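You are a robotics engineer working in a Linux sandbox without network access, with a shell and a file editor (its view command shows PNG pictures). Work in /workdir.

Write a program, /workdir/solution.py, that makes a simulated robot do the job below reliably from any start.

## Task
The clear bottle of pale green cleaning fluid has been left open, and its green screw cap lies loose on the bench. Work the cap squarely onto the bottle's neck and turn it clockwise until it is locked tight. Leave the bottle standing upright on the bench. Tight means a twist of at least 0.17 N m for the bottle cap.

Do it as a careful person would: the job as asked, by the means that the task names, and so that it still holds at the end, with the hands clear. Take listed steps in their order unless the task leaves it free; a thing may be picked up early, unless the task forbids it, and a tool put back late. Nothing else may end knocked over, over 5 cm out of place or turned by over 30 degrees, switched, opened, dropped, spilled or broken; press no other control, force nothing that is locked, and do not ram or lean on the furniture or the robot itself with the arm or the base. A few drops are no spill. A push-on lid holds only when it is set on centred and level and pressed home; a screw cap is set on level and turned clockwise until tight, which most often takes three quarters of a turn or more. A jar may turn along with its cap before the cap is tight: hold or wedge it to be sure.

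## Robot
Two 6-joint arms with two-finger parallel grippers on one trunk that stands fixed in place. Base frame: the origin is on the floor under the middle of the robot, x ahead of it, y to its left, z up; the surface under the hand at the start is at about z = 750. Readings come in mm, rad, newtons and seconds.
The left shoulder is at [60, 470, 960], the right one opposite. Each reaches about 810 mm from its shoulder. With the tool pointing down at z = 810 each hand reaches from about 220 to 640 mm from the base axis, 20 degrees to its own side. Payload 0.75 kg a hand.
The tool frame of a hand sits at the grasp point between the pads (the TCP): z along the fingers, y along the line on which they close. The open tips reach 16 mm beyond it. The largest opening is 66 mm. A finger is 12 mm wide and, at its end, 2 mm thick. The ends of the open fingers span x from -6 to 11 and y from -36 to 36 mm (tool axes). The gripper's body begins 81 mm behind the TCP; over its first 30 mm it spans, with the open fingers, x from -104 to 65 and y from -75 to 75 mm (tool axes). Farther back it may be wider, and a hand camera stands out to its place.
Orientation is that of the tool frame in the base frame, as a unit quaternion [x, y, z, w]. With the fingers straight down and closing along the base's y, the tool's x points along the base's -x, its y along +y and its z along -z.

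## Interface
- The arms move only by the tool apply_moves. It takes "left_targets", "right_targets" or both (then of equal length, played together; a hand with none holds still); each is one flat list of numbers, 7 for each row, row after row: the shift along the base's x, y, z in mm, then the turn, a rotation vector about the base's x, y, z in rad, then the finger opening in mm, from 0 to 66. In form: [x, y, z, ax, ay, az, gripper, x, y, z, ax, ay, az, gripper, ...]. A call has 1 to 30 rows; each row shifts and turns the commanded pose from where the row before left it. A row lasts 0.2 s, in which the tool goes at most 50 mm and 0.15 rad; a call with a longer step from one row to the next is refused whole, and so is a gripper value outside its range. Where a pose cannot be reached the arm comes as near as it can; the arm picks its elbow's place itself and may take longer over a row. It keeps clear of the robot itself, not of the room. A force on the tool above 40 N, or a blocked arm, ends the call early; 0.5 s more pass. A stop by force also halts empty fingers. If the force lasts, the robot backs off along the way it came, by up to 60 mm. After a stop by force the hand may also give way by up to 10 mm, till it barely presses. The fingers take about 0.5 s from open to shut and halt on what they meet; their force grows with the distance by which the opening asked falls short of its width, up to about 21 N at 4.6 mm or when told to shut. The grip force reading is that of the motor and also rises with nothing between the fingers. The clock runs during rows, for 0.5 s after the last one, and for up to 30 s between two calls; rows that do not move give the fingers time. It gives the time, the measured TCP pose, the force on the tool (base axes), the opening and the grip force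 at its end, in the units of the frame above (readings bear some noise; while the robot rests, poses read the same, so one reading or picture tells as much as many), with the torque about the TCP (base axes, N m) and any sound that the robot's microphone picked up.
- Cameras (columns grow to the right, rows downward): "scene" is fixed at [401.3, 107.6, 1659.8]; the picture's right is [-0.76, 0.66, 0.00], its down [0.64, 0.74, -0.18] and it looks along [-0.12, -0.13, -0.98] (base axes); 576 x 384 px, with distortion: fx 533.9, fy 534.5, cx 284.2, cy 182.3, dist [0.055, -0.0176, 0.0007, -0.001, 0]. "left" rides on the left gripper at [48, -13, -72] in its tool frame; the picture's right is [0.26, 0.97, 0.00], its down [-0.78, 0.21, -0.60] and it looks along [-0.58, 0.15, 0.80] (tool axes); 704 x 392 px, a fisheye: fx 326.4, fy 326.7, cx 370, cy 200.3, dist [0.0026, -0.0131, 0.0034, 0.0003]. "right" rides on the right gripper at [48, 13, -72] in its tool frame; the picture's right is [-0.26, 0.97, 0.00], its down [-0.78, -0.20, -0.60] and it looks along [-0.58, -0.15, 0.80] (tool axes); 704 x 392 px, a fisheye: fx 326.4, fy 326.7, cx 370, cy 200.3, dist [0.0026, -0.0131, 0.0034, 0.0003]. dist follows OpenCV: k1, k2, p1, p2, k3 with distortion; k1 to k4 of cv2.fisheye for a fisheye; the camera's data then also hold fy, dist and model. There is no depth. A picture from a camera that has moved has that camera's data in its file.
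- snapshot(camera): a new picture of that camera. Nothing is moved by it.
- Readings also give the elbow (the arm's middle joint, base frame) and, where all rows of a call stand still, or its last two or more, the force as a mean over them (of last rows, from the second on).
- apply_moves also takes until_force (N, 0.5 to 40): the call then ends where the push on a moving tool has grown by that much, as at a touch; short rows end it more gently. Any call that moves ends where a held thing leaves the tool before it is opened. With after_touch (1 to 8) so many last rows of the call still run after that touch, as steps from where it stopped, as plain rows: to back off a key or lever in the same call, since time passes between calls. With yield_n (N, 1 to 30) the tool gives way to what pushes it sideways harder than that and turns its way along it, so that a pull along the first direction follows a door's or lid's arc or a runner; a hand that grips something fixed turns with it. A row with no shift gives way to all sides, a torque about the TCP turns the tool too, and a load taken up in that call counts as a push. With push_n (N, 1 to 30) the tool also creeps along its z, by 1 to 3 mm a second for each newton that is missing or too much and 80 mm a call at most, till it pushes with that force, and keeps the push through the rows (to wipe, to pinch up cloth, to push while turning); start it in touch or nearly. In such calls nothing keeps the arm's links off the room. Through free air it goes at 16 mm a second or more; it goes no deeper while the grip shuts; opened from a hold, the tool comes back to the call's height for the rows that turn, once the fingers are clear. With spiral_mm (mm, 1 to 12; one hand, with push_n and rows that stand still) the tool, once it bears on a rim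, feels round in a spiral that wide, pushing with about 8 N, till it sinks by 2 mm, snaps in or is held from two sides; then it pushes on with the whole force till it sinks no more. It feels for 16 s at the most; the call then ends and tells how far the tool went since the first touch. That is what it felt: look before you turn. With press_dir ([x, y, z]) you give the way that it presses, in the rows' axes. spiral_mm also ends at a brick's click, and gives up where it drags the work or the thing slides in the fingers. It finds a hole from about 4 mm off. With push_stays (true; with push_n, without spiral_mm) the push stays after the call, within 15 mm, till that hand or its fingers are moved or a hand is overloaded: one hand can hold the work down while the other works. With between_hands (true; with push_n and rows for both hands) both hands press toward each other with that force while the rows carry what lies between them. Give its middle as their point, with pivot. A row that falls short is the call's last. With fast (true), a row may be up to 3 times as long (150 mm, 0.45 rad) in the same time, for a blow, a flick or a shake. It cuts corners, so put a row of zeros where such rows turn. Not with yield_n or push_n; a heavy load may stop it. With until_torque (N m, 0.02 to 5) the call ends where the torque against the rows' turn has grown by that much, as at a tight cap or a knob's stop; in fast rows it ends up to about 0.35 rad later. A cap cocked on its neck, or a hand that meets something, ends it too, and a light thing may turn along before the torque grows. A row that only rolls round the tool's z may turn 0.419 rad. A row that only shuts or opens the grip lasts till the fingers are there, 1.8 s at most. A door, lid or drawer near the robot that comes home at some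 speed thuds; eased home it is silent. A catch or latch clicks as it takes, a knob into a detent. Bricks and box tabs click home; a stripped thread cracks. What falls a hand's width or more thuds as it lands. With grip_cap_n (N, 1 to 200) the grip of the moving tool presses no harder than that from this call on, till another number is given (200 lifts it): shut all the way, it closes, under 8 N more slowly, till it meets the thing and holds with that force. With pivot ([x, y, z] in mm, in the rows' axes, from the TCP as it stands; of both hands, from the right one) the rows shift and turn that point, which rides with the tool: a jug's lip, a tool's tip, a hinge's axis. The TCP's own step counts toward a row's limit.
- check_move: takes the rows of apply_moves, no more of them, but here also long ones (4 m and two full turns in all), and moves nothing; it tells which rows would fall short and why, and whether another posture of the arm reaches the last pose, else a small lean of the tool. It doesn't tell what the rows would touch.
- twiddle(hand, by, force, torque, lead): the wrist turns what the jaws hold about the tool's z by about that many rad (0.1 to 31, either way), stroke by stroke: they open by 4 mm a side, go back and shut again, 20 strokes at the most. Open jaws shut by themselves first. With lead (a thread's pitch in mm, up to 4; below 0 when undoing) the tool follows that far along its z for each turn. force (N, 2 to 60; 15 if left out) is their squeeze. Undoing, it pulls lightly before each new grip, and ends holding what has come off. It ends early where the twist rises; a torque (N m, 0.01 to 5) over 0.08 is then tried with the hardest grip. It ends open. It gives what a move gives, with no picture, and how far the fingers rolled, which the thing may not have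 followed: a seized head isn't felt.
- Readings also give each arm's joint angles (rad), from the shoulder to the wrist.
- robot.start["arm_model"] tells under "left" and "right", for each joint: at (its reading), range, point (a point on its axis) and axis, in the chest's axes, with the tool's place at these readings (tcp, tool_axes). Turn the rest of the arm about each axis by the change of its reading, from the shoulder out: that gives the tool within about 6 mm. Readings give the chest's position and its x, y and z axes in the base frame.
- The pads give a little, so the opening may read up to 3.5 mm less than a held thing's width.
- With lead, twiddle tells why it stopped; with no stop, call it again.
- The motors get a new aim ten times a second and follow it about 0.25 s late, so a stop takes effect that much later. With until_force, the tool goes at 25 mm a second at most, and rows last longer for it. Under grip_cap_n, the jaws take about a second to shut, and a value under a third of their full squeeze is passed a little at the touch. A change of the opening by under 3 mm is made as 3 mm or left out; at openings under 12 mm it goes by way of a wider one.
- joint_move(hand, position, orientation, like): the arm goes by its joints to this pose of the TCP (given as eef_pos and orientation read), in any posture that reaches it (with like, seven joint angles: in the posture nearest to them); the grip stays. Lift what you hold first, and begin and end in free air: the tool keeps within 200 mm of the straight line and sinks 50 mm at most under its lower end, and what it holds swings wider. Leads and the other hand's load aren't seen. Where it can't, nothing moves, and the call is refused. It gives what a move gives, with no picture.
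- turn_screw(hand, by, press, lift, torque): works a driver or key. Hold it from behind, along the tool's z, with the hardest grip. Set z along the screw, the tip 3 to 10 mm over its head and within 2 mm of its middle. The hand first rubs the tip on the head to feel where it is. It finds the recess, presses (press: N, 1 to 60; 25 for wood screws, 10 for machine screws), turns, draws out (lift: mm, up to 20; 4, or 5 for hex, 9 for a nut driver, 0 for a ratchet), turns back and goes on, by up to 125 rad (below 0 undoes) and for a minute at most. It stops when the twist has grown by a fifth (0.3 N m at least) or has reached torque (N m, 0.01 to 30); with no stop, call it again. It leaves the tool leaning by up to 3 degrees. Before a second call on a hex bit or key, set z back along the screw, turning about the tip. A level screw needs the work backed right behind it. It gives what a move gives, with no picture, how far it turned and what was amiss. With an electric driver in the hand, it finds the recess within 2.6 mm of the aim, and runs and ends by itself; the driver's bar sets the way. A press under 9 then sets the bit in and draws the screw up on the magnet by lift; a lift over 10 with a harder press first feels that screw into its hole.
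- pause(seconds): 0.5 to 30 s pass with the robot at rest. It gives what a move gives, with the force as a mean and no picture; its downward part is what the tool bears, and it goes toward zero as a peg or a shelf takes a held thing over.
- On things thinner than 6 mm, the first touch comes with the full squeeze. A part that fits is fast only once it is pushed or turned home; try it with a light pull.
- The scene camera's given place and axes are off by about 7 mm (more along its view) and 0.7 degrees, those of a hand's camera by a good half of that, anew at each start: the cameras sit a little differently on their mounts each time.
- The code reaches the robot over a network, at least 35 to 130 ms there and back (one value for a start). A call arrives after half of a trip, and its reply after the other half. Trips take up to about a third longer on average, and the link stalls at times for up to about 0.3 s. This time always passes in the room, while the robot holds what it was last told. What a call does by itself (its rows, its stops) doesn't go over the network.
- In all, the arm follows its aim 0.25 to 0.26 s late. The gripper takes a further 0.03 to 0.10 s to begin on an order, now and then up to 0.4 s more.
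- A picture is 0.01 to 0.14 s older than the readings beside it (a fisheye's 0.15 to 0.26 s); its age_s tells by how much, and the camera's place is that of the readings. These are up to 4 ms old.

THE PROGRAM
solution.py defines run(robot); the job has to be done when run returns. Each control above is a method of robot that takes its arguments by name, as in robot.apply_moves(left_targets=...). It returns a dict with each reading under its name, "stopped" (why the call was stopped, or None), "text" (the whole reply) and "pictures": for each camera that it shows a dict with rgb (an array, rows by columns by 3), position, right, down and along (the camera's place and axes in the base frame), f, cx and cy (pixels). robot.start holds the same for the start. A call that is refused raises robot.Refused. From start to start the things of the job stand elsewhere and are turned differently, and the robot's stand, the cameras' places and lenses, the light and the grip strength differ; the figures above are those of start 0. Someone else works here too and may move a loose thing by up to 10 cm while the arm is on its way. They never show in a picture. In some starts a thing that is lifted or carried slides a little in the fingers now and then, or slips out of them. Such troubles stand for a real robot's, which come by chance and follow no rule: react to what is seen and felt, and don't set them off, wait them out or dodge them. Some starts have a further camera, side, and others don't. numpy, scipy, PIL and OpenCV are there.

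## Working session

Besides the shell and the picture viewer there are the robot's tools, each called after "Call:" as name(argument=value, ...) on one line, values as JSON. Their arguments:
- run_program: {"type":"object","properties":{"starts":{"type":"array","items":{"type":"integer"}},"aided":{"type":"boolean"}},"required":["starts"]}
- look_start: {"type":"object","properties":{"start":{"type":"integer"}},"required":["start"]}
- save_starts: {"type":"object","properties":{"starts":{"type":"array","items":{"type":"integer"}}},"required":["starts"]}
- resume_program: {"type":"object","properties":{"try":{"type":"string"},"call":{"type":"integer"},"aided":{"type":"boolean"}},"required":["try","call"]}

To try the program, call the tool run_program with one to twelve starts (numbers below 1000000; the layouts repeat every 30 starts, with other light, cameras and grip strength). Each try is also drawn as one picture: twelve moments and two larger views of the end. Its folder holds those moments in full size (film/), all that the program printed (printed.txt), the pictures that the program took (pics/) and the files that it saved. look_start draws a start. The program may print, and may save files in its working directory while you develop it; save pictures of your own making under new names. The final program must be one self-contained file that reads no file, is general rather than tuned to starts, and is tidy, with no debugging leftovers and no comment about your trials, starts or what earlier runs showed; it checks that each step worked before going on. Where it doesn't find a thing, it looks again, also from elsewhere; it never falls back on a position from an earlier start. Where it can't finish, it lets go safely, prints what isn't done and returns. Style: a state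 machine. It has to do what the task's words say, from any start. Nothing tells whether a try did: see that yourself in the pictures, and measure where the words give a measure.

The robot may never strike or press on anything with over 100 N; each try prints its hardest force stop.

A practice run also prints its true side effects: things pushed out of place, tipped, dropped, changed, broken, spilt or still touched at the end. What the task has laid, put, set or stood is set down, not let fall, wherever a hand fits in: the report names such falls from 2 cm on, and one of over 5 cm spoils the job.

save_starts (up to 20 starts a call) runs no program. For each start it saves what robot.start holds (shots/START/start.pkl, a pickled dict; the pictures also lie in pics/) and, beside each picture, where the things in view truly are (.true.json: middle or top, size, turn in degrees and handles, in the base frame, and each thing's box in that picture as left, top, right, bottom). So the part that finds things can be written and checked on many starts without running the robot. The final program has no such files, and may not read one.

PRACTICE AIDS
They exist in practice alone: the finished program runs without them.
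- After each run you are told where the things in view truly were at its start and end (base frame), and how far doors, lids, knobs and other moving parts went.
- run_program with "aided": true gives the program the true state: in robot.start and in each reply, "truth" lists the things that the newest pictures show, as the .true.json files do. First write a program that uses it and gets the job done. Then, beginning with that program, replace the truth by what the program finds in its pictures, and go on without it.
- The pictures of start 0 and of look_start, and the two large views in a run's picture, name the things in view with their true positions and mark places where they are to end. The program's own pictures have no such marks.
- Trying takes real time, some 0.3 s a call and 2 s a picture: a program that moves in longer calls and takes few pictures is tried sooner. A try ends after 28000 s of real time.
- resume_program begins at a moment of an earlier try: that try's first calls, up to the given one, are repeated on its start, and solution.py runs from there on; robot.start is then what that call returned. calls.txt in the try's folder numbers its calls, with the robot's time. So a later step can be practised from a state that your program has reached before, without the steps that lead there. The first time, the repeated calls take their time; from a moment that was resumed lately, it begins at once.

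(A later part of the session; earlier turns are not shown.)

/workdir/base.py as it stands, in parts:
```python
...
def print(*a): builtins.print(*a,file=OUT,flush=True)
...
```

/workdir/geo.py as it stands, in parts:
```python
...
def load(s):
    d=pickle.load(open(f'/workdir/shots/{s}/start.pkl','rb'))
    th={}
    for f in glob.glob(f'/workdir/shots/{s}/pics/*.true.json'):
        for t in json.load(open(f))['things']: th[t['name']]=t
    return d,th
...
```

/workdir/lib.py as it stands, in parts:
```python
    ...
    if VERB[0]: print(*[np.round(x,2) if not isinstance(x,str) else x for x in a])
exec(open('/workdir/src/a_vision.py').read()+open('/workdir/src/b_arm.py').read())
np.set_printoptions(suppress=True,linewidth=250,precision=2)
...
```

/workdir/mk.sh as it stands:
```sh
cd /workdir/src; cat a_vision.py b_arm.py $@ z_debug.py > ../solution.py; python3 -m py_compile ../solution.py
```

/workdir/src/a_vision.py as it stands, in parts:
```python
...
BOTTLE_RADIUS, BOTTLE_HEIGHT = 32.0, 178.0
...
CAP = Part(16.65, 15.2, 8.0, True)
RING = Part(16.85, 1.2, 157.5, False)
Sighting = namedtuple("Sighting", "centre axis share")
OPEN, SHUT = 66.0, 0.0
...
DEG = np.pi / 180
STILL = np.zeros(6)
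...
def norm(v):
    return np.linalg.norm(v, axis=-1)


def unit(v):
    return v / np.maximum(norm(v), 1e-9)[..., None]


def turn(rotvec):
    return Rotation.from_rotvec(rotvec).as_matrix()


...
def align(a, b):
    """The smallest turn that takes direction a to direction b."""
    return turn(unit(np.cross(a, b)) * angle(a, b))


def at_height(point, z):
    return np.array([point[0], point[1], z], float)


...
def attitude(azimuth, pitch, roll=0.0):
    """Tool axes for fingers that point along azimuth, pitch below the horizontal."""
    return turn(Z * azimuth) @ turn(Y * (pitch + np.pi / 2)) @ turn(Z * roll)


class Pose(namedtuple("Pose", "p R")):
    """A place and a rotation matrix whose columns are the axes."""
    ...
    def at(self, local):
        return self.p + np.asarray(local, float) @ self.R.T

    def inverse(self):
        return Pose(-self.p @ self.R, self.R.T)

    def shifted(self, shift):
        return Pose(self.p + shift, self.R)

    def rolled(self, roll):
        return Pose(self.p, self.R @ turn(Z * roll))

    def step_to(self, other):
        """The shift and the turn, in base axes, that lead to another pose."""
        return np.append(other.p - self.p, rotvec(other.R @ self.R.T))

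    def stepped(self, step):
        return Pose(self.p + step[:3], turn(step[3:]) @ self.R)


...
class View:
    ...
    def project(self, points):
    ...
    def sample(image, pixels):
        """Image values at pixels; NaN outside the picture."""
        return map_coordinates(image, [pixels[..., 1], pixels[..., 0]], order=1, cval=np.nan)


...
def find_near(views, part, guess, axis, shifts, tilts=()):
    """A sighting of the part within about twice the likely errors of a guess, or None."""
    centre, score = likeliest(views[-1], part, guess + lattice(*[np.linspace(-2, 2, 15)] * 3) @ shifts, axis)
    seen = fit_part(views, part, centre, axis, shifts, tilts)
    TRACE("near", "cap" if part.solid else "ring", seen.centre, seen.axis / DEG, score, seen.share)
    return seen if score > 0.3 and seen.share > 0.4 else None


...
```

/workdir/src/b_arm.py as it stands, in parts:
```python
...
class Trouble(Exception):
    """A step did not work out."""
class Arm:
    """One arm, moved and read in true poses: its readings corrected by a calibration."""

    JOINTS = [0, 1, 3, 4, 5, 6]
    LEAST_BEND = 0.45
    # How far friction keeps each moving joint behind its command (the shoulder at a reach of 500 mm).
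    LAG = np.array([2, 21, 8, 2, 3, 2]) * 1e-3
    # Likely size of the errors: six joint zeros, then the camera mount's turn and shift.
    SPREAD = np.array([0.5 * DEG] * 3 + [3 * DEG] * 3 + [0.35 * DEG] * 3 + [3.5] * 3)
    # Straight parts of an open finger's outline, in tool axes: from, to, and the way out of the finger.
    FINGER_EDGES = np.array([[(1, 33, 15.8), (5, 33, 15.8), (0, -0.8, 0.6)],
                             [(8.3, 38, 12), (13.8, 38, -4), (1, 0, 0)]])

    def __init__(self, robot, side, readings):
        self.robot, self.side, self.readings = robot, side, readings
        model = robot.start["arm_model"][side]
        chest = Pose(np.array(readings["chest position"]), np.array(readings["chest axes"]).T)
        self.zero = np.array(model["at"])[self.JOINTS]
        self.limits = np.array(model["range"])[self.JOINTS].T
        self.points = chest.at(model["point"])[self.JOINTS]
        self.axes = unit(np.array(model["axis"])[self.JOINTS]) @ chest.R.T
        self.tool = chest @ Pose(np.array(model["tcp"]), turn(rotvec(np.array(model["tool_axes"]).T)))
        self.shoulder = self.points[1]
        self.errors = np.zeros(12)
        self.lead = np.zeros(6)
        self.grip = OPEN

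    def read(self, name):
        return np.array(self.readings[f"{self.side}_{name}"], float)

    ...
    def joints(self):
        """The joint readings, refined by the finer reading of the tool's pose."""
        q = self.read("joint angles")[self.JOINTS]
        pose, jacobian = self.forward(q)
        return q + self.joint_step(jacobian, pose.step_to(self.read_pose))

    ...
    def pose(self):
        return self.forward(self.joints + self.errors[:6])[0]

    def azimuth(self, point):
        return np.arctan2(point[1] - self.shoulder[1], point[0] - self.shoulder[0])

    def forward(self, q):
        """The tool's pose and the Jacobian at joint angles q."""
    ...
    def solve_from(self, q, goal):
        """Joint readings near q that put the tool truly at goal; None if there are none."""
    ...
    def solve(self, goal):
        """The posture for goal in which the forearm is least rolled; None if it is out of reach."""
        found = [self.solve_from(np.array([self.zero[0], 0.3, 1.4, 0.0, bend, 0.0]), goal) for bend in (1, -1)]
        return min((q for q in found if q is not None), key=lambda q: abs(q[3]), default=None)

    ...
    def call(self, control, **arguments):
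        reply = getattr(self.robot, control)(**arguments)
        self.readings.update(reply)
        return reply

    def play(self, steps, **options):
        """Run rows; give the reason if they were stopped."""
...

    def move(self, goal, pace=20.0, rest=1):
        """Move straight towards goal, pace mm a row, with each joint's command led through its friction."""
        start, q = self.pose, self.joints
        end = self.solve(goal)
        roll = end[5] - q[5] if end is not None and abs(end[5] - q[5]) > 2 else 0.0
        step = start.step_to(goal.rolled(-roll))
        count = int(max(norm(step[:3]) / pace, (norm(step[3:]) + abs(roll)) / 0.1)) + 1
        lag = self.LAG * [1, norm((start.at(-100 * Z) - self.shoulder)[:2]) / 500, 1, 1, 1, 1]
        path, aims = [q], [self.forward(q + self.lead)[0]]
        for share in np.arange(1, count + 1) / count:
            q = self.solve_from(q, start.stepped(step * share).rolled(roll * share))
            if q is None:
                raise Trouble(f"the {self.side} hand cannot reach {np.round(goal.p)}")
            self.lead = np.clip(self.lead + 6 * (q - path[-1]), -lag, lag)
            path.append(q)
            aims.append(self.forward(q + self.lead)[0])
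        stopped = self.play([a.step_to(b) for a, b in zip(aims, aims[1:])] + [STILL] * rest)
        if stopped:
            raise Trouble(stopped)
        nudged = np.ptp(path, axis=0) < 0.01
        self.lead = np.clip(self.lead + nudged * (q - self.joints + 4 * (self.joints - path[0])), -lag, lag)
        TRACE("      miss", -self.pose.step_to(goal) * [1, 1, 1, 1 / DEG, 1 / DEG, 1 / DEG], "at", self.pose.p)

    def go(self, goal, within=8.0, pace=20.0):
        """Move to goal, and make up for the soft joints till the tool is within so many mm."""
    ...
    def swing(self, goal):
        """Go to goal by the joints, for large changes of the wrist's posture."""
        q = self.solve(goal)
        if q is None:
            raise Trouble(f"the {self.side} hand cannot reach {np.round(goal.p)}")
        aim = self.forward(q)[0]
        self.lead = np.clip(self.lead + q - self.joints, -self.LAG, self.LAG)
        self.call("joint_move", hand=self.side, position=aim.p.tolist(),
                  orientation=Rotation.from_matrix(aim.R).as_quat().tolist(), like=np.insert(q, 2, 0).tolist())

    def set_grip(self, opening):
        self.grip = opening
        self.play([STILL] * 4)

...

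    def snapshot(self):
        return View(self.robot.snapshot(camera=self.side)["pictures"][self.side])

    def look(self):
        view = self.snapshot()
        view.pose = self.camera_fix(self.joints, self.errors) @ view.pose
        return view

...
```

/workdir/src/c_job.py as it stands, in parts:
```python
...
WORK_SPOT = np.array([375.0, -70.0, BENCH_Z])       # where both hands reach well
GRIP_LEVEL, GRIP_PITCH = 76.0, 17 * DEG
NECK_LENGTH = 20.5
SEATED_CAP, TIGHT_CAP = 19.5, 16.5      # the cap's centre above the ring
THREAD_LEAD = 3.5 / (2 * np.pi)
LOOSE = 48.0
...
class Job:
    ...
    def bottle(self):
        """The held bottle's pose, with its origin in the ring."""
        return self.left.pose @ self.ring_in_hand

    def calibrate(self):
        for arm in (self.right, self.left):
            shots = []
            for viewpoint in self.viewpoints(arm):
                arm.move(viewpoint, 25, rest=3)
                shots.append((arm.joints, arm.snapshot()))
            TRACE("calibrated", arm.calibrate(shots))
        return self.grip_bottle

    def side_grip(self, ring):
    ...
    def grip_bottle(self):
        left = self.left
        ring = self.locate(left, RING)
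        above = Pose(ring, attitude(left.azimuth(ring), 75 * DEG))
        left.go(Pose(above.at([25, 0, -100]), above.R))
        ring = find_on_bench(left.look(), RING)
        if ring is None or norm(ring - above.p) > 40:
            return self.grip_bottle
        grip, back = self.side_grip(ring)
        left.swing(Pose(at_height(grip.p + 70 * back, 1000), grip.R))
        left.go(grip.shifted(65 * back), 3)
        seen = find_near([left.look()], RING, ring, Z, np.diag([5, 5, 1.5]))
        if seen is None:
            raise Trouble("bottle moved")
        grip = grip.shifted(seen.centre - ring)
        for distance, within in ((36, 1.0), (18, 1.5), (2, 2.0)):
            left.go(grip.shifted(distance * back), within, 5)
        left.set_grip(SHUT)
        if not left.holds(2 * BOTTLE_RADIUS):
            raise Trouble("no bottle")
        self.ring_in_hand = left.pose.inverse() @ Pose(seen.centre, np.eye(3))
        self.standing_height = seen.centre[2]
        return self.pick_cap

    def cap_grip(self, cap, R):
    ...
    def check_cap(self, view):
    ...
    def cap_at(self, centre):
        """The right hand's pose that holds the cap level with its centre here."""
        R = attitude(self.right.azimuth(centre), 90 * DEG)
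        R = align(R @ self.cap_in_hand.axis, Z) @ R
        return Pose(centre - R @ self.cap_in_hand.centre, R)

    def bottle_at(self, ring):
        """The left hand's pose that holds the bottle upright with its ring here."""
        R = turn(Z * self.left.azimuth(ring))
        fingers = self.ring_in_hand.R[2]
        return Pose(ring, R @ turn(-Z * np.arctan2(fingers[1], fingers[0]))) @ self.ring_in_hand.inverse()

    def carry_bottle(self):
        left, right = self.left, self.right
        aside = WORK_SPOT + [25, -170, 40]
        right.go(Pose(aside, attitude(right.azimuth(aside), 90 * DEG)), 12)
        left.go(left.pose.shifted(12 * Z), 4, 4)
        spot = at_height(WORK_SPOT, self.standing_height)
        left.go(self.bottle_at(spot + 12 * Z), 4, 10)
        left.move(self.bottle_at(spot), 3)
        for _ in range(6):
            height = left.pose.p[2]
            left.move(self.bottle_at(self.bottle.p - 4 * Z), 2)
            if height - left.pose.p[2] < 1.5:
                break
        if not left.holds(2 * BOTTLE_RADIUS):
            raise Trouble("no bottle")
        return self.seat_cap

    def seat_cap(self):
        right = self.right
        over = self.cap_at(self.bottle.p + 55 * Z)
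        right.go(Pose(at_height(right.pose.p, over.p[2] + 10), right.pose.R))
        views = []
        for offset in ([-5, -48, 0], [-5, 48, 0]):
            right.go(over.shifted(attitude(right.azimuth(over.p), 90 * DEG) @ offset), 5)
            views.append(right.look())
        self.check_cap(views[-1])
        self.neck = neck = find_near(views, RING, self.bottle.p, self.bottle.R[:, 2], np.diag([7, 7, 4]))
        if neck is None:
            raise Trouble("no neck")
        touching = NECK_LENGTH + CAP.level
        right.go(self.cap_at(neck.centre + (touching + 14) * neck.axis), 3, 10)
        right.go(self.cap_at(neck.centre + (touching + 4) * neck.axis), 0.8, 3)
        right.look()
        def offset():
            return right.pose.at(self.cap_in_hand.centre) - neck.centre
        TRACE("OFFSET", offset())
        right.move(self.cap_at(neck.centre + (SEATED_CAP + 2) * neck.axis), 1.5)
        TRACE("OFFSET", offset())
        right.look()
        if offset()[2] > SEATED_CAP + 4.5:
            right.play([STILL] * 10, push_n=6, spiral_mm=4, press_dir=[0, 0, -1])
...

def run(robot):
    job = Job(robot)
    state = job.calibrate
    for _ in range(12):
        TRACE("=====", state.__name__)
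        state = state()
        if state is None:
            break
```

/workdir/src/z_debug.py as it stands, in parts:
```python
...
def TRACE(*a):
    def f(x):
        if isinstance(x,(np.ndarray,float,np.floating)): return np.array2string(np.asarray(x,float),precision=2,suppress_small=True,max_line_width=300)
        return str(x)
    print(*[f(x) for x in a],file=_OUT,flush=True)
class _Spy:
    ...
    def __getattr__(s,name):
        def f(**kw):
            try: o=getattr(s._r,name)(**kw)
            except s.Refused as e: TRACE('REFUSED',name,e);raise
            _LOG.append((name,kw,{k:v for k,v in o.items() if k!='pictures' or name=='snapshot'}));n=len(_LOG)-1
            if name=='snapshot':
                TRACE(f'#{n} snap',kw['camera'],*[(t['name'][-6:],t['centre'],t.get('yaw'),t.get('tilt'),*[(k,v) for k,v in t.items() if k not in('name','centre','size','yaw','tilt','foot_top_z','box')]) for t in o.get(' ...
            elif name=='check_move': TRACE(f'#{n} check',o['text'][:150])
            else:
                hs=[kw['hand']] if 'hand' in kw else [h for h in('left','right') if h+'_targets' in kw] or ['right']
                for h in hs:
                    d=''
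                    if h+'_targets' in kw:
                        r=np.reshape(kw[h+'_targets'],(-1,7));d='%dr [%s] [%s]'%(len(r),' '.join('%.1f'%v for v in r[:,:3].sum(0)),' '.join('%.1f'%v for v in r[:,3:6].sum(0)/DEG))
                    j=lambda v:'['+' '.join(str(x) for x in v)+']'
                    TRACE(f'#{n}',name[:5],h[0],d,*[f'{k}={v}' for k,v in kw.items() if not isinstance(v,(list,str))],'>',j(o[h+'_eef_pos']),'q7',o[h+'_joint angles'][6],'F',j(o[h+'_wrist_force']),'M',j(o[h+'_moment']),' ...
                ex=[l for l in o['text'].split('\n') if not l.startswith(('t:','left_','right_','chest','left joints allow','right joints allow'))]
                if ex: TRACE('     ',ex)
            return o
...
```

View /workdir/pics/v.png

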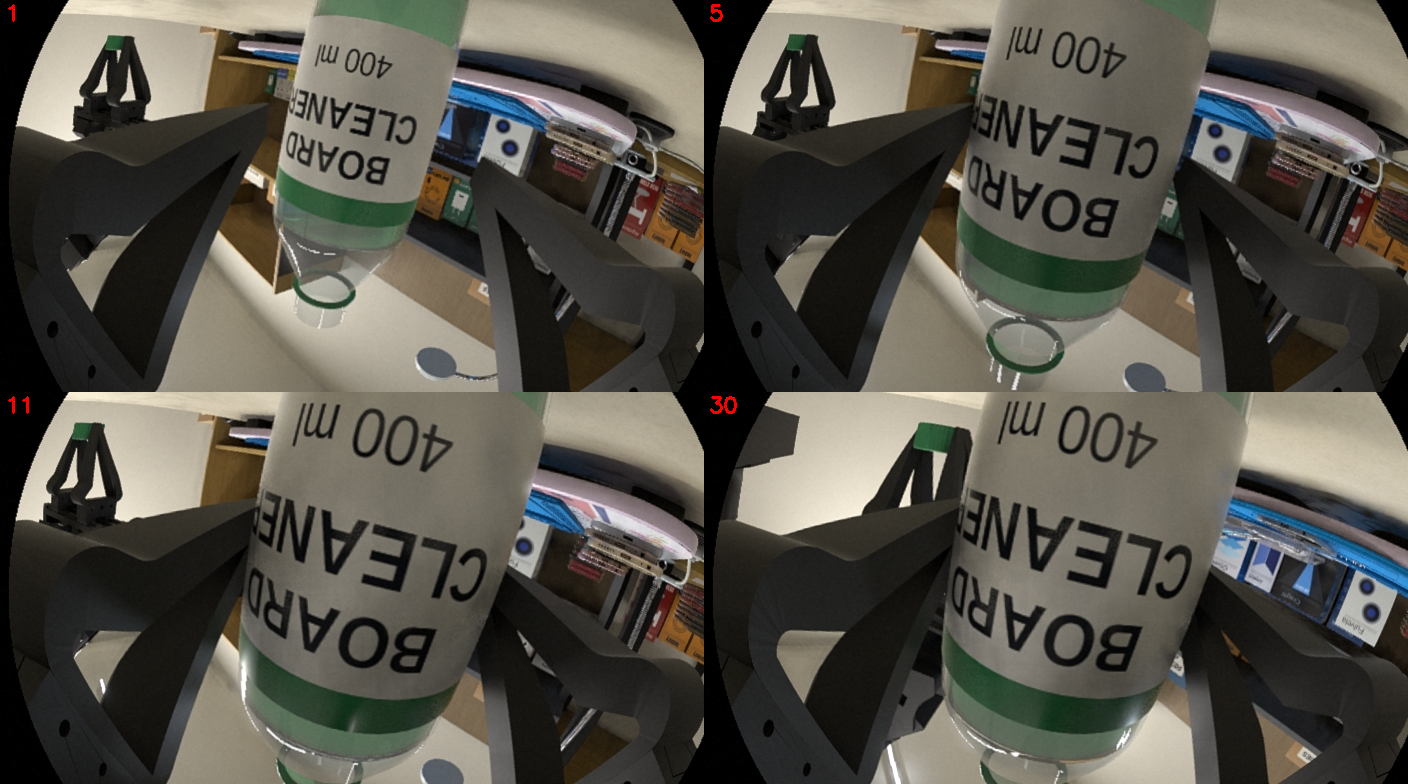

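View /workdir/runs/014_start6/film.png

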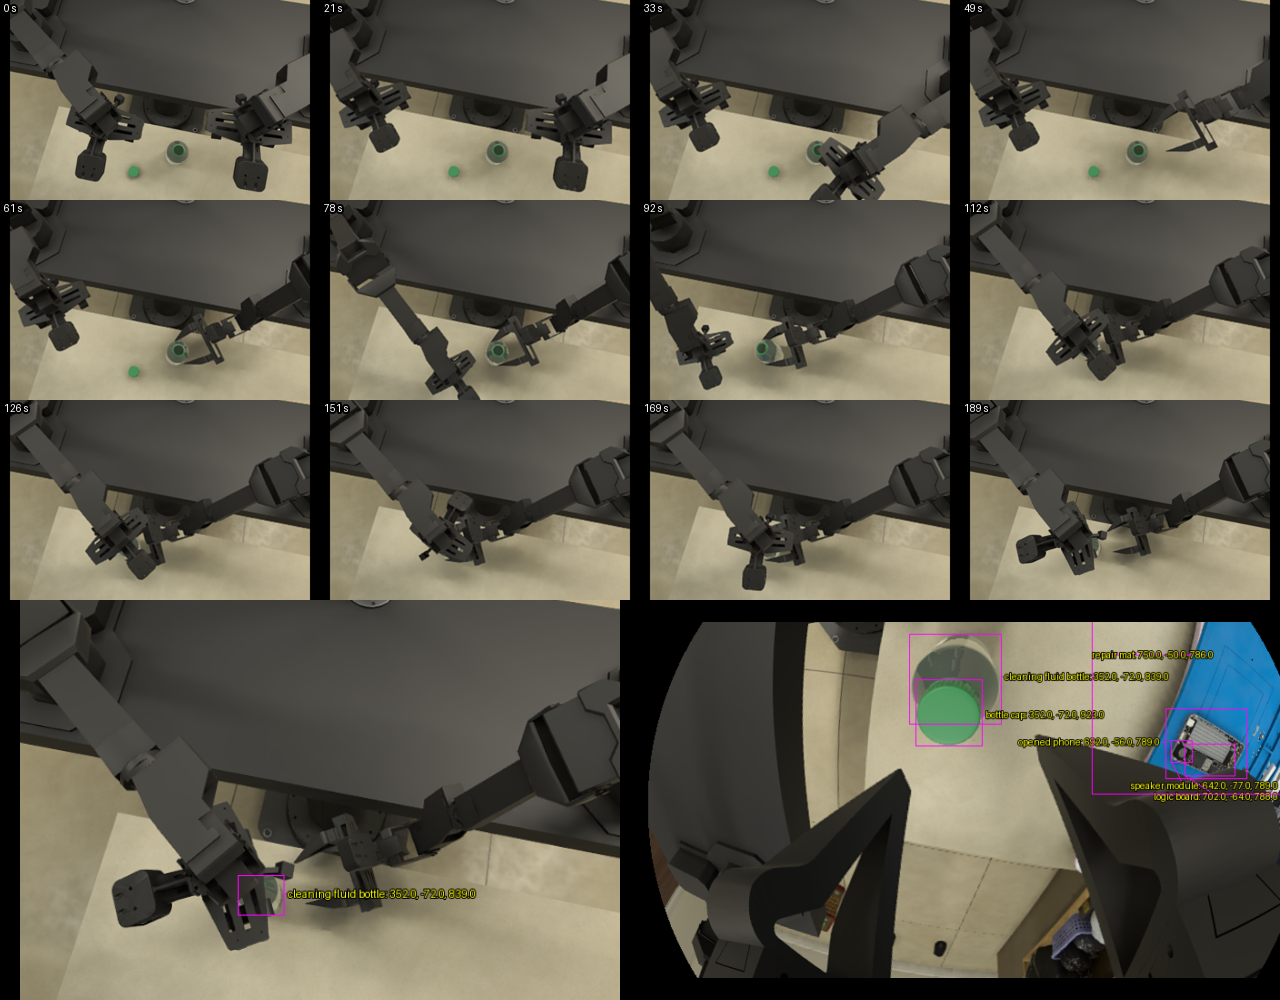

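```bash
cd /workdir && cat > tr.py <<'E'
import sys,pickle
L=pickle.load(open(f'runs/{sys.argv[1]}/log.pkl','rb'))
for n in range(int(sys.argv[2]),min(int(sys.argv[3])+1,len(L))):
    nm,kw,o=L[n]
    if nm=='check_move': continue
    h='left' if 'left_targets' in kw or kw.get('hand')=='left' else 'right'
    print(n,nm[:5],o.get('t',''),h[0],o.get(h+'_eef_pos',''),o.get(h+'_wrist_force',''),o.get(h+'_width',''),*[(t['name'][-3:],[int(x) for x in t['centre']],int(t['yaw']),t['tilt']) for t in sorted(o.get('truth',[]),key=lambda t:t['name']) if t['name'] in('bottle cap','cleaning fluid bottle')])
E
python3 tr.py 014_start6 62 73; python3 tr.py 013_start6 74 83
```

```text
62 snaps  r    ('cap', [422, -50, 781], -90, 1) ('tle', [346, 70, 839], -27, 0)
63 apply 84.2 r [395.9, -239.0, 799.3] [11.7, 7.7, -5.8] 32.5 ('cap', [395, -239, 791], -105, 1) ('tle', [346, 70, 839], -27, 0)
64 apply 85.8 l [350.7, 85.6, 826.4] [4.1, -6.8, -20.0] 62.9 ('cap', [395, -239, 791], -105, 1) ('tle', [342, 74, 841], -28, 0)
65 apply 87.2 l [354.6, 80.3, 835.3] [0.1, 2.7, -14.8] 62.9 ('cap', [395, -239, 792], -105, 1) ('tle', [346, 69, 850], -27, 1)
66 apply 91.6 l [383.7, -66.4, 842.9] [-5.7, 11.8, 8.2] 62.1 ('cap', [395, -239, 792], -105, 1) ('tle', [371, -71, 841], -44, 7)
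67 apply 92.7 l [382.4, -65.3, 842.7] [7.9, -8.9, 1.6] 62.1 ('cap', [395, -239, 792], -105, 1) ('tle', [370, -70, 841], -43, 7)
68 apply 93.7 l [382.6, -64.5, 842.4] [7.8, -1.4, 12.5] 61.9 ('cap', [395, -239, 792], -105, 1) ('tle', [370, -69, 841], -43, 6)
69 apply 94.7 l [379.2, -65.9, 840.6] [6.7, 0.6, 21.8] 61.6 ('cap', [395, -239, 792], -105, 1) ('tle', [366, -70, 840], -43, 4)
70 apply 95.8 l [378.7, -65.9, 840.0] [1.3, 9.3, 23.4] 61.6 ('cap', [395, -239, 793], -105, 1) ('tle', [366, -70, 840], -43, 3)
71 apply 98.3 l [373.1, -71.0, 824.1] [-1.5, 11.2, 26.0] 59.3 ('cap', [395, -239, 793], -105, 1) ('tle', [357, -71, 839], -38, 0)
72 apply 99.8 l [373.0, -71.4, 822.7] [-2.5, 10.5, 23.9] 59.3 ('cap', [395, -239, 793], -105, 1) ('tle', [357, -71, 839], -38, 0)
73 apply 102.4 r [402.8, -235.1, 972.5] [1.6, 0.0, -8.6] 32.5 ('cap', [402, -235, 965], -105, 1) ('tle', [357, -71, 839], -38, 0)
74 apply 98.0 r [396.6, -237.8, 797.4] [12.0, 8.1, -6.1] 32.5 ('cap', [396, -237, 788], -90, 2) ('tle', [346, 70, 839], -26, 0)
75 apply 99.0 r [400.9, -239.9, 797.7] [-6.3, -3.5, 3.5] 32.5 ('cap', [400, -239, 788], -90, 2) ('tle', [346, 70, 839], -26, 0)
76 apply 100.0 r [399.3, -241.2, 789.8] [-9.8, -7.0, 2.5] 32.5 ('cap', [399, -241, 780], -90, 1) ('tle', [346, 70, 839], -26, 0)
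77 apply 101.7 l [351.8, 84.5, 829.0] [5.5, -6.9, -19.9] 62.9 ('cap', [399, -241, 780], -90, 1) ('tle', [342, 74, 842], -26, 1)
78 apply 103.1 l [355.0, 79.7, 839.8] [-1.7, 1.8, -5.8] 61.9 ('cap', [399, -240, 780], -90, 1) ('tle', [343, 72, 839], -28, 0)
79 apply 107.0 l [379.5, -65.6, 840.8] [-7.2, 14.1, 8.1] 61.6 ('cap', [399, -240, 780], -90, 1) ('tle', [368, -73, 839], -33, 1)
80 apply 108.8 l [381.1, -71.4, 840.8] [-5.6, 11.4, 15.1] 61.1 ('cap', [399, -240, 780], -90, 1) ('tle', [369, -78, 840], -33, 4)
81 apply 110.2 l [380.2, -71.2, 840.8] [2.6, -3.5, -1.1] 61.1 ('cap', [399, -240, 780], -90, 1) ('tle', [368, -78, 840], -33, 4)
82 apply 113.3 r [404.4, -236.1, 995.7] [0.3, -1.0, -8.7] 32.5 ('cap', [404, -236, 986], -72, 1) ('tle', [368, -77, 840], -33, 3)
83 apply 116.3 r [342.1, -44.7, 987.7] [-11.0, -18.3, -7.2] 32.5 ('cap', [341, -45, 978], -70, 1) ('tle', [368, -77, 840], -33, 3)
```

```bash
cd /workdir && python3 - <<'E'
s=open('src/b_arm.py').read()
i,j=s.index('    def move('),s.index('    def go(')
s=s[:i]+'''    def move(self, goal, pace=20.0):
        """Move straight towards goal, pace mm a row.

        Each joint's command runs ahead by what friction takes; at the end it comes back, lest the joint creep on."""
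        start, q = self.pose, self.joints
        end = self.solve(goal)
        roll = end[5] - q[5] if end is not None and abs(end[5] - q[5]) > 2 else 0.0
        step = start.step_to(goal.rolled(-roll))
        count = int(max(norm(step[:3]) / pace, (norm(step[3:]) + abs(roll)) / 0.1)) + 1
        lag = self.LAG * [1, norm((start.at(-100 * Z) - self.shoulder)[:2]) / 500, 1, 1, 1, 1]
        lead, aims = np.zeros(6), [q]
        for share in np.arange(1, count + 1) / count:
            ahead = self.solve_from(q, start.stepped(step * share).rolled(roll * share))
            if ahead is None:
                raise Trouble(f"the {self.side} hand cannot reach {np.round(goal.p)}")
            q, lead = ahead, np.clip(lead + 15 * (ahead - q), -lag, lag)
            aims.append(q + lead)
        poses = [self.forward(aim)[0] for aim in aims + [q + lead, q, q]]
        stopped = self.play([a.step_to(b) for a, b in zip(poses, poses[1:])])
        if stopped:
            raise Trouble(stopped)
        TRACE("      miss", -self.pose.step_to(goal) * [1, 1, 1, 1 / DEG, 1 / DEG, 1 / DEG], "of", step[:3])

    def lower(self, depth):
        """Lower the hand by depth, or till it bears lightly on something; tell whether it does."""
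        goal, strain = self.pose.shifted(-depth * Z), 0.0
        while self.pose.p[2] > goal.p[2] + 1 and strain < 9:
            aim = Pose(at_height(goal.p, max(self.pose.p[2] - 5, goal.p[2] - 1)), goal.R)
            self.move(aim, 2.6)
            strain += self.pose.p[2] - aim.p[2]
        return strain >= 9

'''+s[j:]
s=s.replace("        self.lead = np.zeros(6)\n        self.grip","        self.grip").replace("                self.lead = np.zeros(6)\n","").replace("        self.lead = np.clip(self.lead + q - self.joints, -self.LAG, self.LAG)\n","")
s=s.replace('''    def snapshot(self):
''','''    def snapshot(self):
        self.call("pause", seconds=0.5)
''').replace("[0.5 * DEG] * 3","[0.7 * DEG] * 3")
open('src/b_arm.py','w').write(s)
s=open('src/a_vision.py').read()
s=s.replace("1.2, 157.5","1.2, 160.0")
s+='''

def bottle_stripe(view, bottle):
    """The colours along the side of the held bottle that faces the camera, one for each mm."""
    towards = unit(bottle.inverse().at(view.pose.p) * [1, 1, 0])
    side = BOTTLE_RADIUS * turn(np.linspace(-0.4, 0.4, 15)[:, None] * Z) @ towards
    pixels = view.project(bottle.at(side + np.arange(-130.0, -30.0)[:, None, None] * Z))
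    return np.stack([view.sample(view.green, pixels) * 3, view.sample(np.log(view.light + 8), pixels)], -1).mean(1)


def slid_by(before, after):
    """How far a stripe has shifted downward, in mm."""
    before, after = (np.nan_to_num(stripe[2:] - stripe[:-2]) for stripe in (before, after))
    shifts = np.arange(-5, 31)
    return shifts[np.argmax([(before * np.roll(after, shift, 0)).sum() for shift in shifts])]
'''
open('src/a_vision.py','w').write(s)

s=open('src/c_job.py').read()
s=s.replace("arm.move(viewpoint, 25, rest=3)","arm.move(viewpoint, 25)").replace("NECK_LENGTH = 20.5","NECK_LENGTH = 18.0").replace("19.5, 16.5 ","16.5, 13.5 ")
i,j=s.index('    def carry_bottle'),s.index('def run(')
s=s[:i]+'''    def carry_bottle(self):
        left, right = self.left, self.right
        aside = WORK_SPOT + [25, -170, 40]
        right.go(Pose(aside, attitude(right.azimuth(aside), 90 * DEG)), 12)
        stripe = bottle_stripe(left.look(), self.bottle)
        start = self.bottle.p + 12 * Z
        spot = at_height(WORK_SPOT, start[2])
        left.go(self.bottle_at(start), 5, 4)
        for ring in np.linspace(start, spot, int(norm(spot - start) / 35) + 2):
            if norm(ring - start):
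                left.move(self.bottle_at(ring), 8)
            slid = slid_by(stripe, bottle_stripe(left.look(), self.bottle))
            TRACE("slid", slid)
            if abs(slid) > 3:
                break
        left.lower(25)
        TRACE("set down at", self.bottle.p - start + 12 * Z)
        if abs(slid) > 3:
            return self.regrip_bottle
        return self.seat_cap

    def regrip_bottle(self):
        left = self.left
        ring = at_height(self.bottle.p, self.standing_height)
        left.set_grip(OPEN)
        left.move(left.pose.shifted(-65 * unit(left.pose.R[:, 2] * [1, 1, 0])), 5)
        self.close_on_bottle(ring)
        return self.seat_cap if norm((ring - WORK_SPOT)[:2]) < 20 else self.carry_bottle

    def seat_cap(self):
        right = self.right
        over = self.cap_at(self.bottle.p + 52 * Z)
        right.go(Pose(at_height(right.pose.p, over.p[2] + 10), right.pose.R), 12)
        views = []
        for offset in ([-5, -48, 0], [-5, 48, 0]):
            right.go(over.shifted(attitude(right.azimuth(over.p), 90 * DEG) @ offset - 50 * over.R[:, 2] * [1, 1, 0]), 6)
            views.append(right.look())
            if len(views) == 1:
                self.check_cap(views[0])
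        for view in views:
            find_near([view], RING, self.bottle.p, self.bottle.R[:, 2], np.diag([9, 9, 4]))
        self.neck = neck = find_near(views, RING, self.bottle.p, self.bottle.R[:, 2], np.diag([9, 9, 4]))
        if neck is None:
            raise Trouble("no neck")
        touching = NECK_LENGTH + CAP.level
        right.go(self.cap_at(neck.centre + (touching + 16) * neck.axis), 4, 10)
        right.go(self.cap_at(neck.centre + (touching + 5) * neck.axis), 1.0, 3)
        right.look()
        def offset():
            return right.pose.at(self.cap_in_hand.centre) - neck.centre
        TRACE("OFFSET", offset())
        right.lower(offset()[2] - SEATED_CAP - 1)
        TRACE("OFFSET", offset())
        right.look()
        if offset()[2] > SEATED_CAP + 3:
            right.play([STILL] * 10, push_n=6, spiral_mm=4, press_dir=[0, 0, -1])
            TRACE("OFFSET", offset())
            right.look()
        if offset()[2] > SEATED_CAP + 4.5:
            return self.seat_cap
        right.set_grip(LOOSE)
        return self.screw_cap

    def screw_cap(self):
        right, neck = self.right, self.neck
        cap = neck.centre + SEATED_CAP * neck.axis
        R = align(Z, neck.axis) @ attitude(right.azimuth(cap), 90 * DEG, -2.8)
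        right.go(right.pose.shifted(25 * Z), 4, 6)
        right.go(Pose(cap + 28 * neck.axis, R), 2)
        seen = find_near([right.look()], CAP, cap, neck.axis, np.diag([3, 3, 4]))
        right.go(Pose(cap + 7 * neck.axis, R), 1.0, 4)
        right.set_grip(SHUT)
        right.look()
        torques = []
        while right.joints[5] < 2.65:
            rising = len(torques) > 2 and torques[-1] > np.median(torques[:6]) + 0.1
            step = 0.07 if rising else 0.29
            hand = right.pose
            right.move(Pose(hand.p - Z * (step * THREAD_LEAD + 2 * (not torques)), align(hand.R[:, 2], -neck.axis) @ hand.R).rolled(step))
            torques.append(right.read("moment")[2])
            if torques[-1] > 0.45:
                break
        TRACE("torques", np.array(torques))
        right.look()
        right.set_grip(LOOSE)
        return self.let_go if torques[-1] > 0.45 else self.screw_cap

    def let_go(self):
        left, right = self.left, self.right
        right.go(right.pose.shifted(60 * Z), 8, 8)
        left.set_grip(OPEN)
        back = -unit(left.pose.R[:, 2] * [1, 1, 0])
        left.go(left.pose.shifted(70 * back), 8, 5)
        find_near([right.look()], CAP, self.neck.centre + TIGHT_CAP * Z, Z, np.diag([5, 5, 4]))
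        return None


'''+s[j:]
s=s.replace('''        left.go(grip.shifted(65 * back), 3)
        seen = find_near([left.look()], RING, ring, Z, np.diag([5, 5, 1.5]))''','''        self.close_on_bottle(ring)
        return self.pick_cap

    def close_on_bottle(self, ring):
        left = self.left
        grip, back = self.side_grip(ring)
        left.go(grip.shifted(65 * back), 3)
        seen = find_near([left.look()], RING, ring, Z, np.diag([8, 8, 2]))''').replace('''        self.standing_height = seen.centre[2]
        return self.pick_cap
''','''        self.standing_height = seen.centre[2]
''').replace("((36, 1.0), (18, 1.5), (2, 2.0))","((36, 1.5), (18, 2.0), (2, 2.5))")
open('src/c_job.py','w').write(s)
s=open('src/z_debug.py').read()
s=s.replace("elif name=='check_move'","elif name=='pause': pass\n            elif name=='check_move'")
open('src/z_debug.py','w').write(s)
E
sh mk.sh c_job.py
```

```text
(no output)
```

Call:
run_program(starts=[5,6,0,1,2,3], aided=true)

```text
start 5: the program ran to its end; ended at 258 s after 183 calls; force stops 0; side effects: none; picture: runs/015_start5/film.png
truly, at the start (base frame, mm): cleaning fluid bottle middle [497.0, 123.0, 839.0], turned 133.0 degrees; fan rotor middle [597.0, 459.0, 1156.0], turned to -0.2 degrees (shut 0.0, open 360.0); tilting fan head middle [597.0, 489.0, 1157.0], turned to -0.0 degrees (shut 0.0, open 30.0); bottle cap middle [470.0, 0.0, 758.0], turned -90.0 degrees; fan dial middle [566.0, 531.0, 951.0], turned to 0.0 degrees (shut 0.0, open 120.0)
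truly, at the end (base frame, mm): cleaning fluid bottle middle [381.0, -65.0, 839.0], turned 111.0 degrees; bottle cap middle [381.0, -65.0, 923.0], turned 1.0 degrees; speaker module middle [692.0, -27.0, 789.0], turned -88.0 degrees; opened phone middle [742.0, -6.0, 789.0], turned -88.0 degrees; logic board middle [752.0, -14.0, 788.0], turned -88.0 degrees; tweezer arm middle [759.0, -136.0, 792.0], turned to 3.2 degrees (shut 0.0, open 3.0); curved tweezers middle [769.0, -139.0, 787.0], turned -5.0 degrees
truly, parts that move: fan rotor turns from 0 (shut) to 360 (open) degrees: -0.2 at the start, -0.2 to -0.2 on the way, -0.2 at the end; tilting fan head turns from 0 (shut) to 30 (open) degrees: -0 at the start, -0 to -0 on the way, -0 at the end; fan dial turns from 0 (shut) to 120 (open) degrees: 0 at the start, 0 to 0 on the way, 0 at the end; tweezer arm turns from 0 (shut) to 3 (open) degrees: 3.2 at the start, 3.2 to 3.2 on the way, 3.2 at the end; lamp switch turns from -12 (shut) to 12 (open) degrees: 12 at the start, 12 to 12 on the way, 12 at the end; left folding leg turns from 0 (shut) to 102 (open) degrees: 0.1 at the start, 0.1 to 0.1 on the way, 0.1 at the end; right folding leg turns from 0 (shut) to 102 (open) degrees: 0.1 at the start, 0.1 to 0.1 on the way, 0.1 at the end; flat screwdriver swivel turns from 0 (shut) to 360 (open) degrees: 0 at the start, 0 to 0 on the way, 0 at the end

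start 6: the program ran to its end; ended at 262 s after 182 calls; force stops 0; side effects: none; picture: runs/015_start6/film.png
truly, at the start (base frame, mm): cleaning fluid bottle middle [345.0, 71.0, 839.0], turned -27.0 degrees; bottle cap middle [420.0, -50.0, 758.0], turned -90.0 degrees; fan rotor middle [547.0, 410.0, 1156.0], turned to -0.2 degrees (shut 0.0, open 360.0); tilting fan head middle [547.0, 439.0, 1157.0], turned to -0.0 degrees (shut 0.0, open 30.0); speaker module middle [642.0, -77.0, 789.0], turned -88.0 degrees; fan dial middle [516.0, 481.0, 951.0], turned to 0.0 degrees (shut 0.0, open 120.0); opened phone middle [692.0, -56.0, 789.0], turned -88.0 degrees; logic board middle [702.0, -64.0, 788.0], turned -88.0 degrees; speaker module middle [649.0, 206.0, 800.0], turned -85.0 degrees
truly, at the end (base frame, mm): cleaning fluid bottle middle [361.0, -70.0, 839.0], turned -39.0 degrees; bottle cap middle [361.0, -70.0, 923.0], turned -5.0 degrees; speaker module middle [642.0, -77.0, 789.0], turned -88.0 degrees; opened phone middle [692.0, -56.0, 789.0], turned -88.0 degrees; logic board middle [702.0, -64.0, 788.0], turned -88.0 degrees; tweezer arm middle [709.0, -186.0, 792.0], turned to 3.2 degrees (shut 0.0, open 3.0); curved tweezers middle [719.0, -189.0, 787.0], turned -5.0 degrees; rear camera middle [753.0, -74.0, 789.0], turned -88.0 degrees; repair mat middle [750.0, -50.0, 786.0], turned -88.0 degrees
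truly, parts that move: fan rotor turns from 0 (shut) to 360 (open) degrees: -0.2 at the start, -0.2 to -0.2 on the way, -0.2 at the end; tilting fan head turns from 0 (shut) to 30 (open) degrees: -0 at the start, -0 to -0 on the way, -0 at the end; fan dial turns from 0 (shut) to 120 (open) degrees: 0 at the start, 0 to 0 on the way, 0 at the end; tweezer arm turns from 0 (shut) to 3 (open) degrees: 3.2 at the start, 3.2 to 3.2 on the way, 3.2 at the end; lamp switch turns from -12 (shut) to 12 (open) degrees: 12 at the start, 12 to 12 on the way, 12 at the end; left folding leg turns from 0 (shut) to 102 (open) degrees: 0.1 at the start, 0.1 to 0.1 on the way, 0.1 at the end; right folding leg turns from 0 (shut) to 102 (open) degrees: 0.1 at the start, 0.1 to 0.1 on the way, 0.1 at the end; cross screwdriver swivel turns from 0 (shut) to 360 (open) degrees: -1.6 at the start, -1.6 to -1.6 on the way, -1.6 at the end

start 0: the program ran to its end; ended at 238 s after 171 calls; force stops 0; side effects: none; picture: runs/015_start0/film.png
truly, at the start (base frame, mm): cleaning fluid bottle middle [468.0, 93.0, 839.0], turned -59.0 degrees; bottle cap middle [420.0, -50.0, 758.0], turned -90.0 degrees; fan rotor middle [547.0, 410.0, 1156.0], turned to -0.2 degrees (shut 0.0, open 360.0); tilting fan head middle [547.0, 439.0, 1157.0], turned to -0.0 degrees (shut 0.0, open 30.0); speaker module middle [642.0, -77.0, 789.0], turned -88.0 degrees; opened phone middle [692.0, -56.0, 789.0], turned -88.0 degrees; logic board middle [702.0, -64.0, 788.0], turned -88.0 degrees
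truly, at the end (base frame, mm): cleaning fluid bottle middle [375.0, -77.0, 839.0], turned -75.0 degrees; bottle cap middle [375.0, -77.0, 923.0], turned 42.0 degrees; speaker module middle [642.0, -77.0, 789.0], turned -88.0 degrees; opened phone middle [692.0, -56.0, 789.0], turned -88.0 degrees; logic board middle [702.0, -64.0, 788.0], turned -88.0 degrees; tweezer arm middle [709.0, -186.0, 792.0], turned to 3.2 degrees (shut 0.0, open 3.0); curved tweezers middle [719.0, -189.0, 787.0], turned -5.0 degrees; rear camera middle [753.0, -74.0, 789.0], turned -88.0 degrees; repair mat middle [750.0, -50.0, 786.0], turned -88.0 degrees; lap desk middle [767.0, -22.0, 766.0], turned -90.0 degrees; connector plate middle [775.0, 8.0, 786.0], turned -87.0 degrees; left folding leg middle [768.0, 93.0, 760.0], turned to 0.1 degrees (shut 0.0, open 102.0)
truly, parts that move: fan rotor turns from 0 (shut) to 360 (open) degrees: -0.2 at the start, -0.2 to -0.2 on the way, -0.2 at the end; tilting fan head turns from 0 (shut) to 30 (open) degrees: -0 at the start, -0 to -0 on the way, -0 at the end; tweezer arm turns from 0 (shut) to 3 (open) degrees: 3.2 at the start, 3.2 to 3.2 on the way, 3.2 at the end; fan dial turns from 0 (shut) to 120 (open) degrees: 0 at the start, 0 to 0 on the way, 0 at the end; cross screwdriver swivel turns from 0 (shut) to 360 (open) degrees: -1.6 at the start, -1.6 to -1.6 on the way, -1.6 at the end; lamp switch turns from -12 (shut) to 12 (open) degrees: 12 at the start, 12 to 12 on the way, 12 at the end; left folding leg turns from 0 (shut) to 102 (open) degrees: 0.1 at the start, 0.1 to 0.1 on the way, 0.1 at the end; right folding leg turns from 0 (shut) to 102 (open) degrees: 0.1 at the start, 0.1 to 0.1 on the way, 0.1 at the end

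start 1: the program ran to its end; ended at 293 s after 207 calls; force stops 0; side effects: none; picture: runs/015_start1/film.png
truly, at the start (base frame, mm): cleaning fluid bottle middle [480.0, 152.0, 839.0], turned 112.0 degrees; fan rotor middle [547.0, 459.0, 1156.0], turned to -0.2 degrees (shut 0.0, open 360.0); tilting fan head middle [547.0, 489.0, 1157.0], turned to -0.0 degrees (shut 0.0, open 30.0); bottle cap middle [420.0, 0.0, 758.0], turned -90.0 degrees; speaker module middle [649.0, 256.0, 800.0], turned -85.0 degrees; table fan middle [551.0, 524.0, 935.0], turned -90.0 degrees
truly, at the end (base frame, mm): cleaning fluid bottle middle [380.0, -66.0, 839.0], turned 84.0 degrees; bottle cap middle [380.0, -66.0, 923.0], turned -37.0 degrees; speaker module middle [642.0, -27.0, 789.0], turned -88.0 degrees; opened phone middle [692.0, -6.0, 789.0], turned -88.0 degrees; logic board middle [702.0, -14.0, 788.0], turned -88.0 degrees; curved tweezers middle [719.0, -139.0, 787.0], turned -5.0 degrees; tweezer arm middle [709.0, -136.0, 792.0], turned to 3.2 degrees (shut 0.0, open 3.0); rear camera middle [753.0, -24.0, 789.0], turned -88.0 degrees; repair mat middle [750.0, 0.0, 786.0], turned -88.0 degrees; lap desk middle [767.0, 28.0, 766.0], turned -90.0 degrees; right folding leg middle [768.0, -87.0, 760.0], turned to 0.1 degrees (shut 0.0, open 102.0)
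truly, parts that move: fan rotor turns from 0 (shut) to 360 (open) degrees: -0.2 at the start, -0.2 to -0.2 on the way, -0.2 at the end; tilting fan head turns from 0 (shut) to 30 (open) degrees: -0 at the start, -0 to -0 on the way, -0 at the end; tweezer arm turns from 0 (shut) to 3 (open) degrees: 3.2 at the start, 3.2 to 3.2 on the way, 3.2 at the end; fan dial turns from 0 (shut) to 120 (open) degrees: 0 at the start, 0 to 0 on the way, 0 at the end; cross screwdriver swivel turns from 0 (shut) to 360 (open) degrees: -1.6 at the start, -1.6 to -1.6 on the way, -1.6 at the end; lamp switch turns from -12 (shut) to 12 (open) degrees: 12 at the start, 12 to 12 on the way, 12 at the end; left folding leg turns from 0 (shut) to 102 (open) degrees: 0.1 at the start, 0.1 to 0.1 on the way, 0.1 at the end; right folding leg turns from 0 (shut) to 102 (open) degrees: 0.1 at the start, 0.1 to 0.1 on the way, 0.1 at the end

start 2: the program ran to its end; ended at 250 s after 180 calls; force stops 0; side effects: none; picture: runs/015_start2/film.png
truly, at the start (base frame, mm): cleaning fluid bottle middle [354.0, 153.0, 839.0], turned -55.0 degrees; fan rotor middle [547.0, 410.0, 1156.0], turned to -0.2 degrees (shut 0.0, open 360.0); bottle cap middle [420.0, -50.0, 758.0], turned -90.0 degrees; tilting fan head middle [547.0, 439.0, 1157.0], turned to -0.0 degrees (shut 0.0, open 30.0)
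truly, at the end (base frame, mm): cleaning fluid bottle middle [380.0, -66.0, 839.0], turned -66.0 degrees; bottle cap middle [380.0, -66.0, 923.0], turned -5.0 degrees; speaker module middle [642.0, -77.0, 789.0], turned -88.0 degrees; opened phone middle [692.0, -56.0, 789.0], turned -88.0 degrees; logic board middle [702.0, -64.0, 788.0], turned -88.0 degrees; speaker module middle [649.0, 206.0, 800.0], turned -85.0 degrees; speaker module middle [662.0, 201.0, 793.0], turned -81.0 degrees; tweezer arm middle [709.0, -186.0, 792.0], turned to 3.2 degrees (shut 0.0, open 3.0); curved tweezers middle [719.0, -189.0, 787.0], turned -5.0 degrees; repair mat middle [750.0, -50.0, 786.0], turned -88.0 degrees; rear camera middle [753.0, -74.0, 789.0], turned -88.0 degrees; opened phone middle [697.0, 230.0, 800.0], turned -85.0 degrees; opened phone middle [709.0, 228.0, 793.0], turned -81.0 degrees; connector plate middle [775.0, 8.0, 786.0], turned -87.0 degrees; lap desk middle [767.0, -22.0, 766.0], turned -90.0 degrees; left folding leg middle [768.0, 93.0, 760.0], turned to 0.1 degrees (shut 0.0, open 102.0)
truly, parts that move: fan rotor turns from 0 (shut) to 360 (open) degrees: -0.2 at the start, -0.2 to -0.2 on the way, -0.2 at the end; tilting fan head turns from 0 (shut) to 30 (open) degrees: -0 at the start, -0 to -0 on the way, -0 at the end; tweezer arm turns from 0 (shut) to 3 (open) degrees: 3.2 at the start, 3.2 to 3.2 on the way, 3.2 at the end; fan dial turns from 0 (shut) to 120 (open) degrees: 0 at the start, 0 to 0 on the way, 0 at the end; cross screwdriver swivel turns from 0 (shut) to 360 (open) degrees: -1.6 at the start, -1.6 to -1.6 on the way, -1.6 at the end; lamp switch turns from -12 (shut) to 12 (open) degrees: 12 at the start, 12 to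 12 on the way, 12 at the end; left folding leg turns from 0 (shut) to 102 (open) degrees: 0.1 at the start, 0.1 to 0.1 on the way, 0.1 at the end; right folding leg turns from 0 (shut) to 102 (open) degrees: 0.1 at the start, 0.1 to 0.1 on the way, 0.1 at the end

start 3: the program crashed; ended at 194 s after 150 calls; force stops 0; side effects: fluid bottle is still touched; fluid bottle/cap is still touched; picture: runs/015_start3/film.png
truly, at the start (base frame, mm): cleaning fluid bottle middle [490.0, 107.0, 839.0], turned 65.0 degrees; bottle cap middle [420.0, -50.0, 758.0], turned -90.0 degrees; fan rotor middle [547.0, 410.0, 1156.0], turned to -0.2 degrees (shut 0.0, open 360.0); tilting fan head middle [547.0, 439.0, 1157.0], turned to -0.0 degrees (shut 0.0, open 30.0); speaker module middle [649.0, 206.0, 800.0], turned -85.0 degrees; speaker module middle [662.0, 201.0, 793.0], turned -81.0 degrees; speaker module middle [642.0, -77.0, 789.0], turned -88.0 degrees; table fan middle [551.0, 474.0, 935.0], turned -90.0 degrees; opened phone middle [697.0, 230.0, 800.0], turned -85.0 degrees; logic board middle [707.0, 223.0, 799.0], turned -85.0 degrees; opened phone middle [709.0, 228.0, 793.0], turned -81.0 degrees; mobile phone middle [710.0, 224.0, 786.0], turned -88.0 degrees; opened phone middle [692.0, -56.0, 789.0], turned -88.0 degrees; logic board middle [702.0, -64.0, 788.0], turned -88.0 degrees; lamp switch middle [716.0, 301.0, 768.0], turned to 12.0 degrees (shut -12.0, open 12.0)
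truly, at the end (base frame, mm): cleaning fluid bottle middle [368.0, -73.0, 839.0], turned 45.0 degrees; bottle cap middle [361.0, -44.0, 959.0], turned -75.0 degrees; speaker module middle [642.0, -77.0, 789.0], turned -88.0 degrees; opened phone middle [692.0, -56.0, 789.0], turned -88.0 degrees; logic board middle [702.0, -64.0, 788.0], turned -88.0 degrees; curved tweezers middle [719.0, -189.0, 787.0], turned -5.0 degrees; tweezer arm middle [709.0, -186.0, 792.0], turned to 3.2 degrees (shut 0.0, open 3.0); repair mat middle [750.0, -50.0, 786.0], turned -88.0 degrees; speaker module middle [649.0, 206.0, 800.0], turned -85.0 degrees; right folding leg middle [768.0, -137.0, 760.0], turned to 0.1 degrees (shut 0.0, open 102.0); lap desk middle [767.0, -22.0, 766.0], turned -90.0 degrees; connector plate middle [775.0, 8.0, 786.0], turned -87.0 degrees; left folding leg middle [768.0, 93.0, 760.0], turned to 0.1 degrees (shut 0.0, open 102.0); front camera middle [803.0, -60.0, 787.0], turned -88.0 degrees; logic board middle [707.0, 223.0, 799.0], turned -85.0 degrees; opened phone middle [697.0, 230.0, 800.0], turned -85.0 degrees
truly, parts that move: fan rotor turns from 0 (shut) to 360 (open) degrees: -0.2 at the start, -0.2 to -0.2 on the way, -0.2 at the end; tilting fan head turns from 0 (shut) to 30 (open) degrees: -0 at the start, -0 to -0 on the way, -0 at the end; lamp switch turns from -12 (shut) to 12 (open) degrees: 12 at the start, 12 to 12 on the way, 12 at the end; tweezer arm turns from 0 (shut) to 3 (open) degrees: 3.2 at the start, 3.2 to 3.2 on the way, 3.2 at the end; fan dial turns from 0 (shut) to 120 (open) degrees: 0 at the start, 0 to 0 on the way, 0 at the end; left folding leg turns from 0 (shut) to 102 (open) degrees: 0.1 at the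 start, 0.1 to 0.1 on the way, 0.1 at the end; right folding leg turns from 0 (shut) to 102 (open) degrees: 0.1 at the start, 0.1 to 0.1 on the way, 0.1 at the end; cross screwdriver swivel turns from 0 (shut) to 360 (open) degrees: -1.6 at the start, -1.6 to -1.6 on the way, -1.6 at the end
Traceback (most recent call last):
  File "solution.py", line 820, in run
    try: _run(_Spy(robot))
         ~~~~^^^^^^^^^^^^^
  File "solution.py", line 783, in run
    state = state()
  File "solution.py", line 724, in seat_cap
    raise Trouble("no neck")
<run_path>.Trouble: no neck
```

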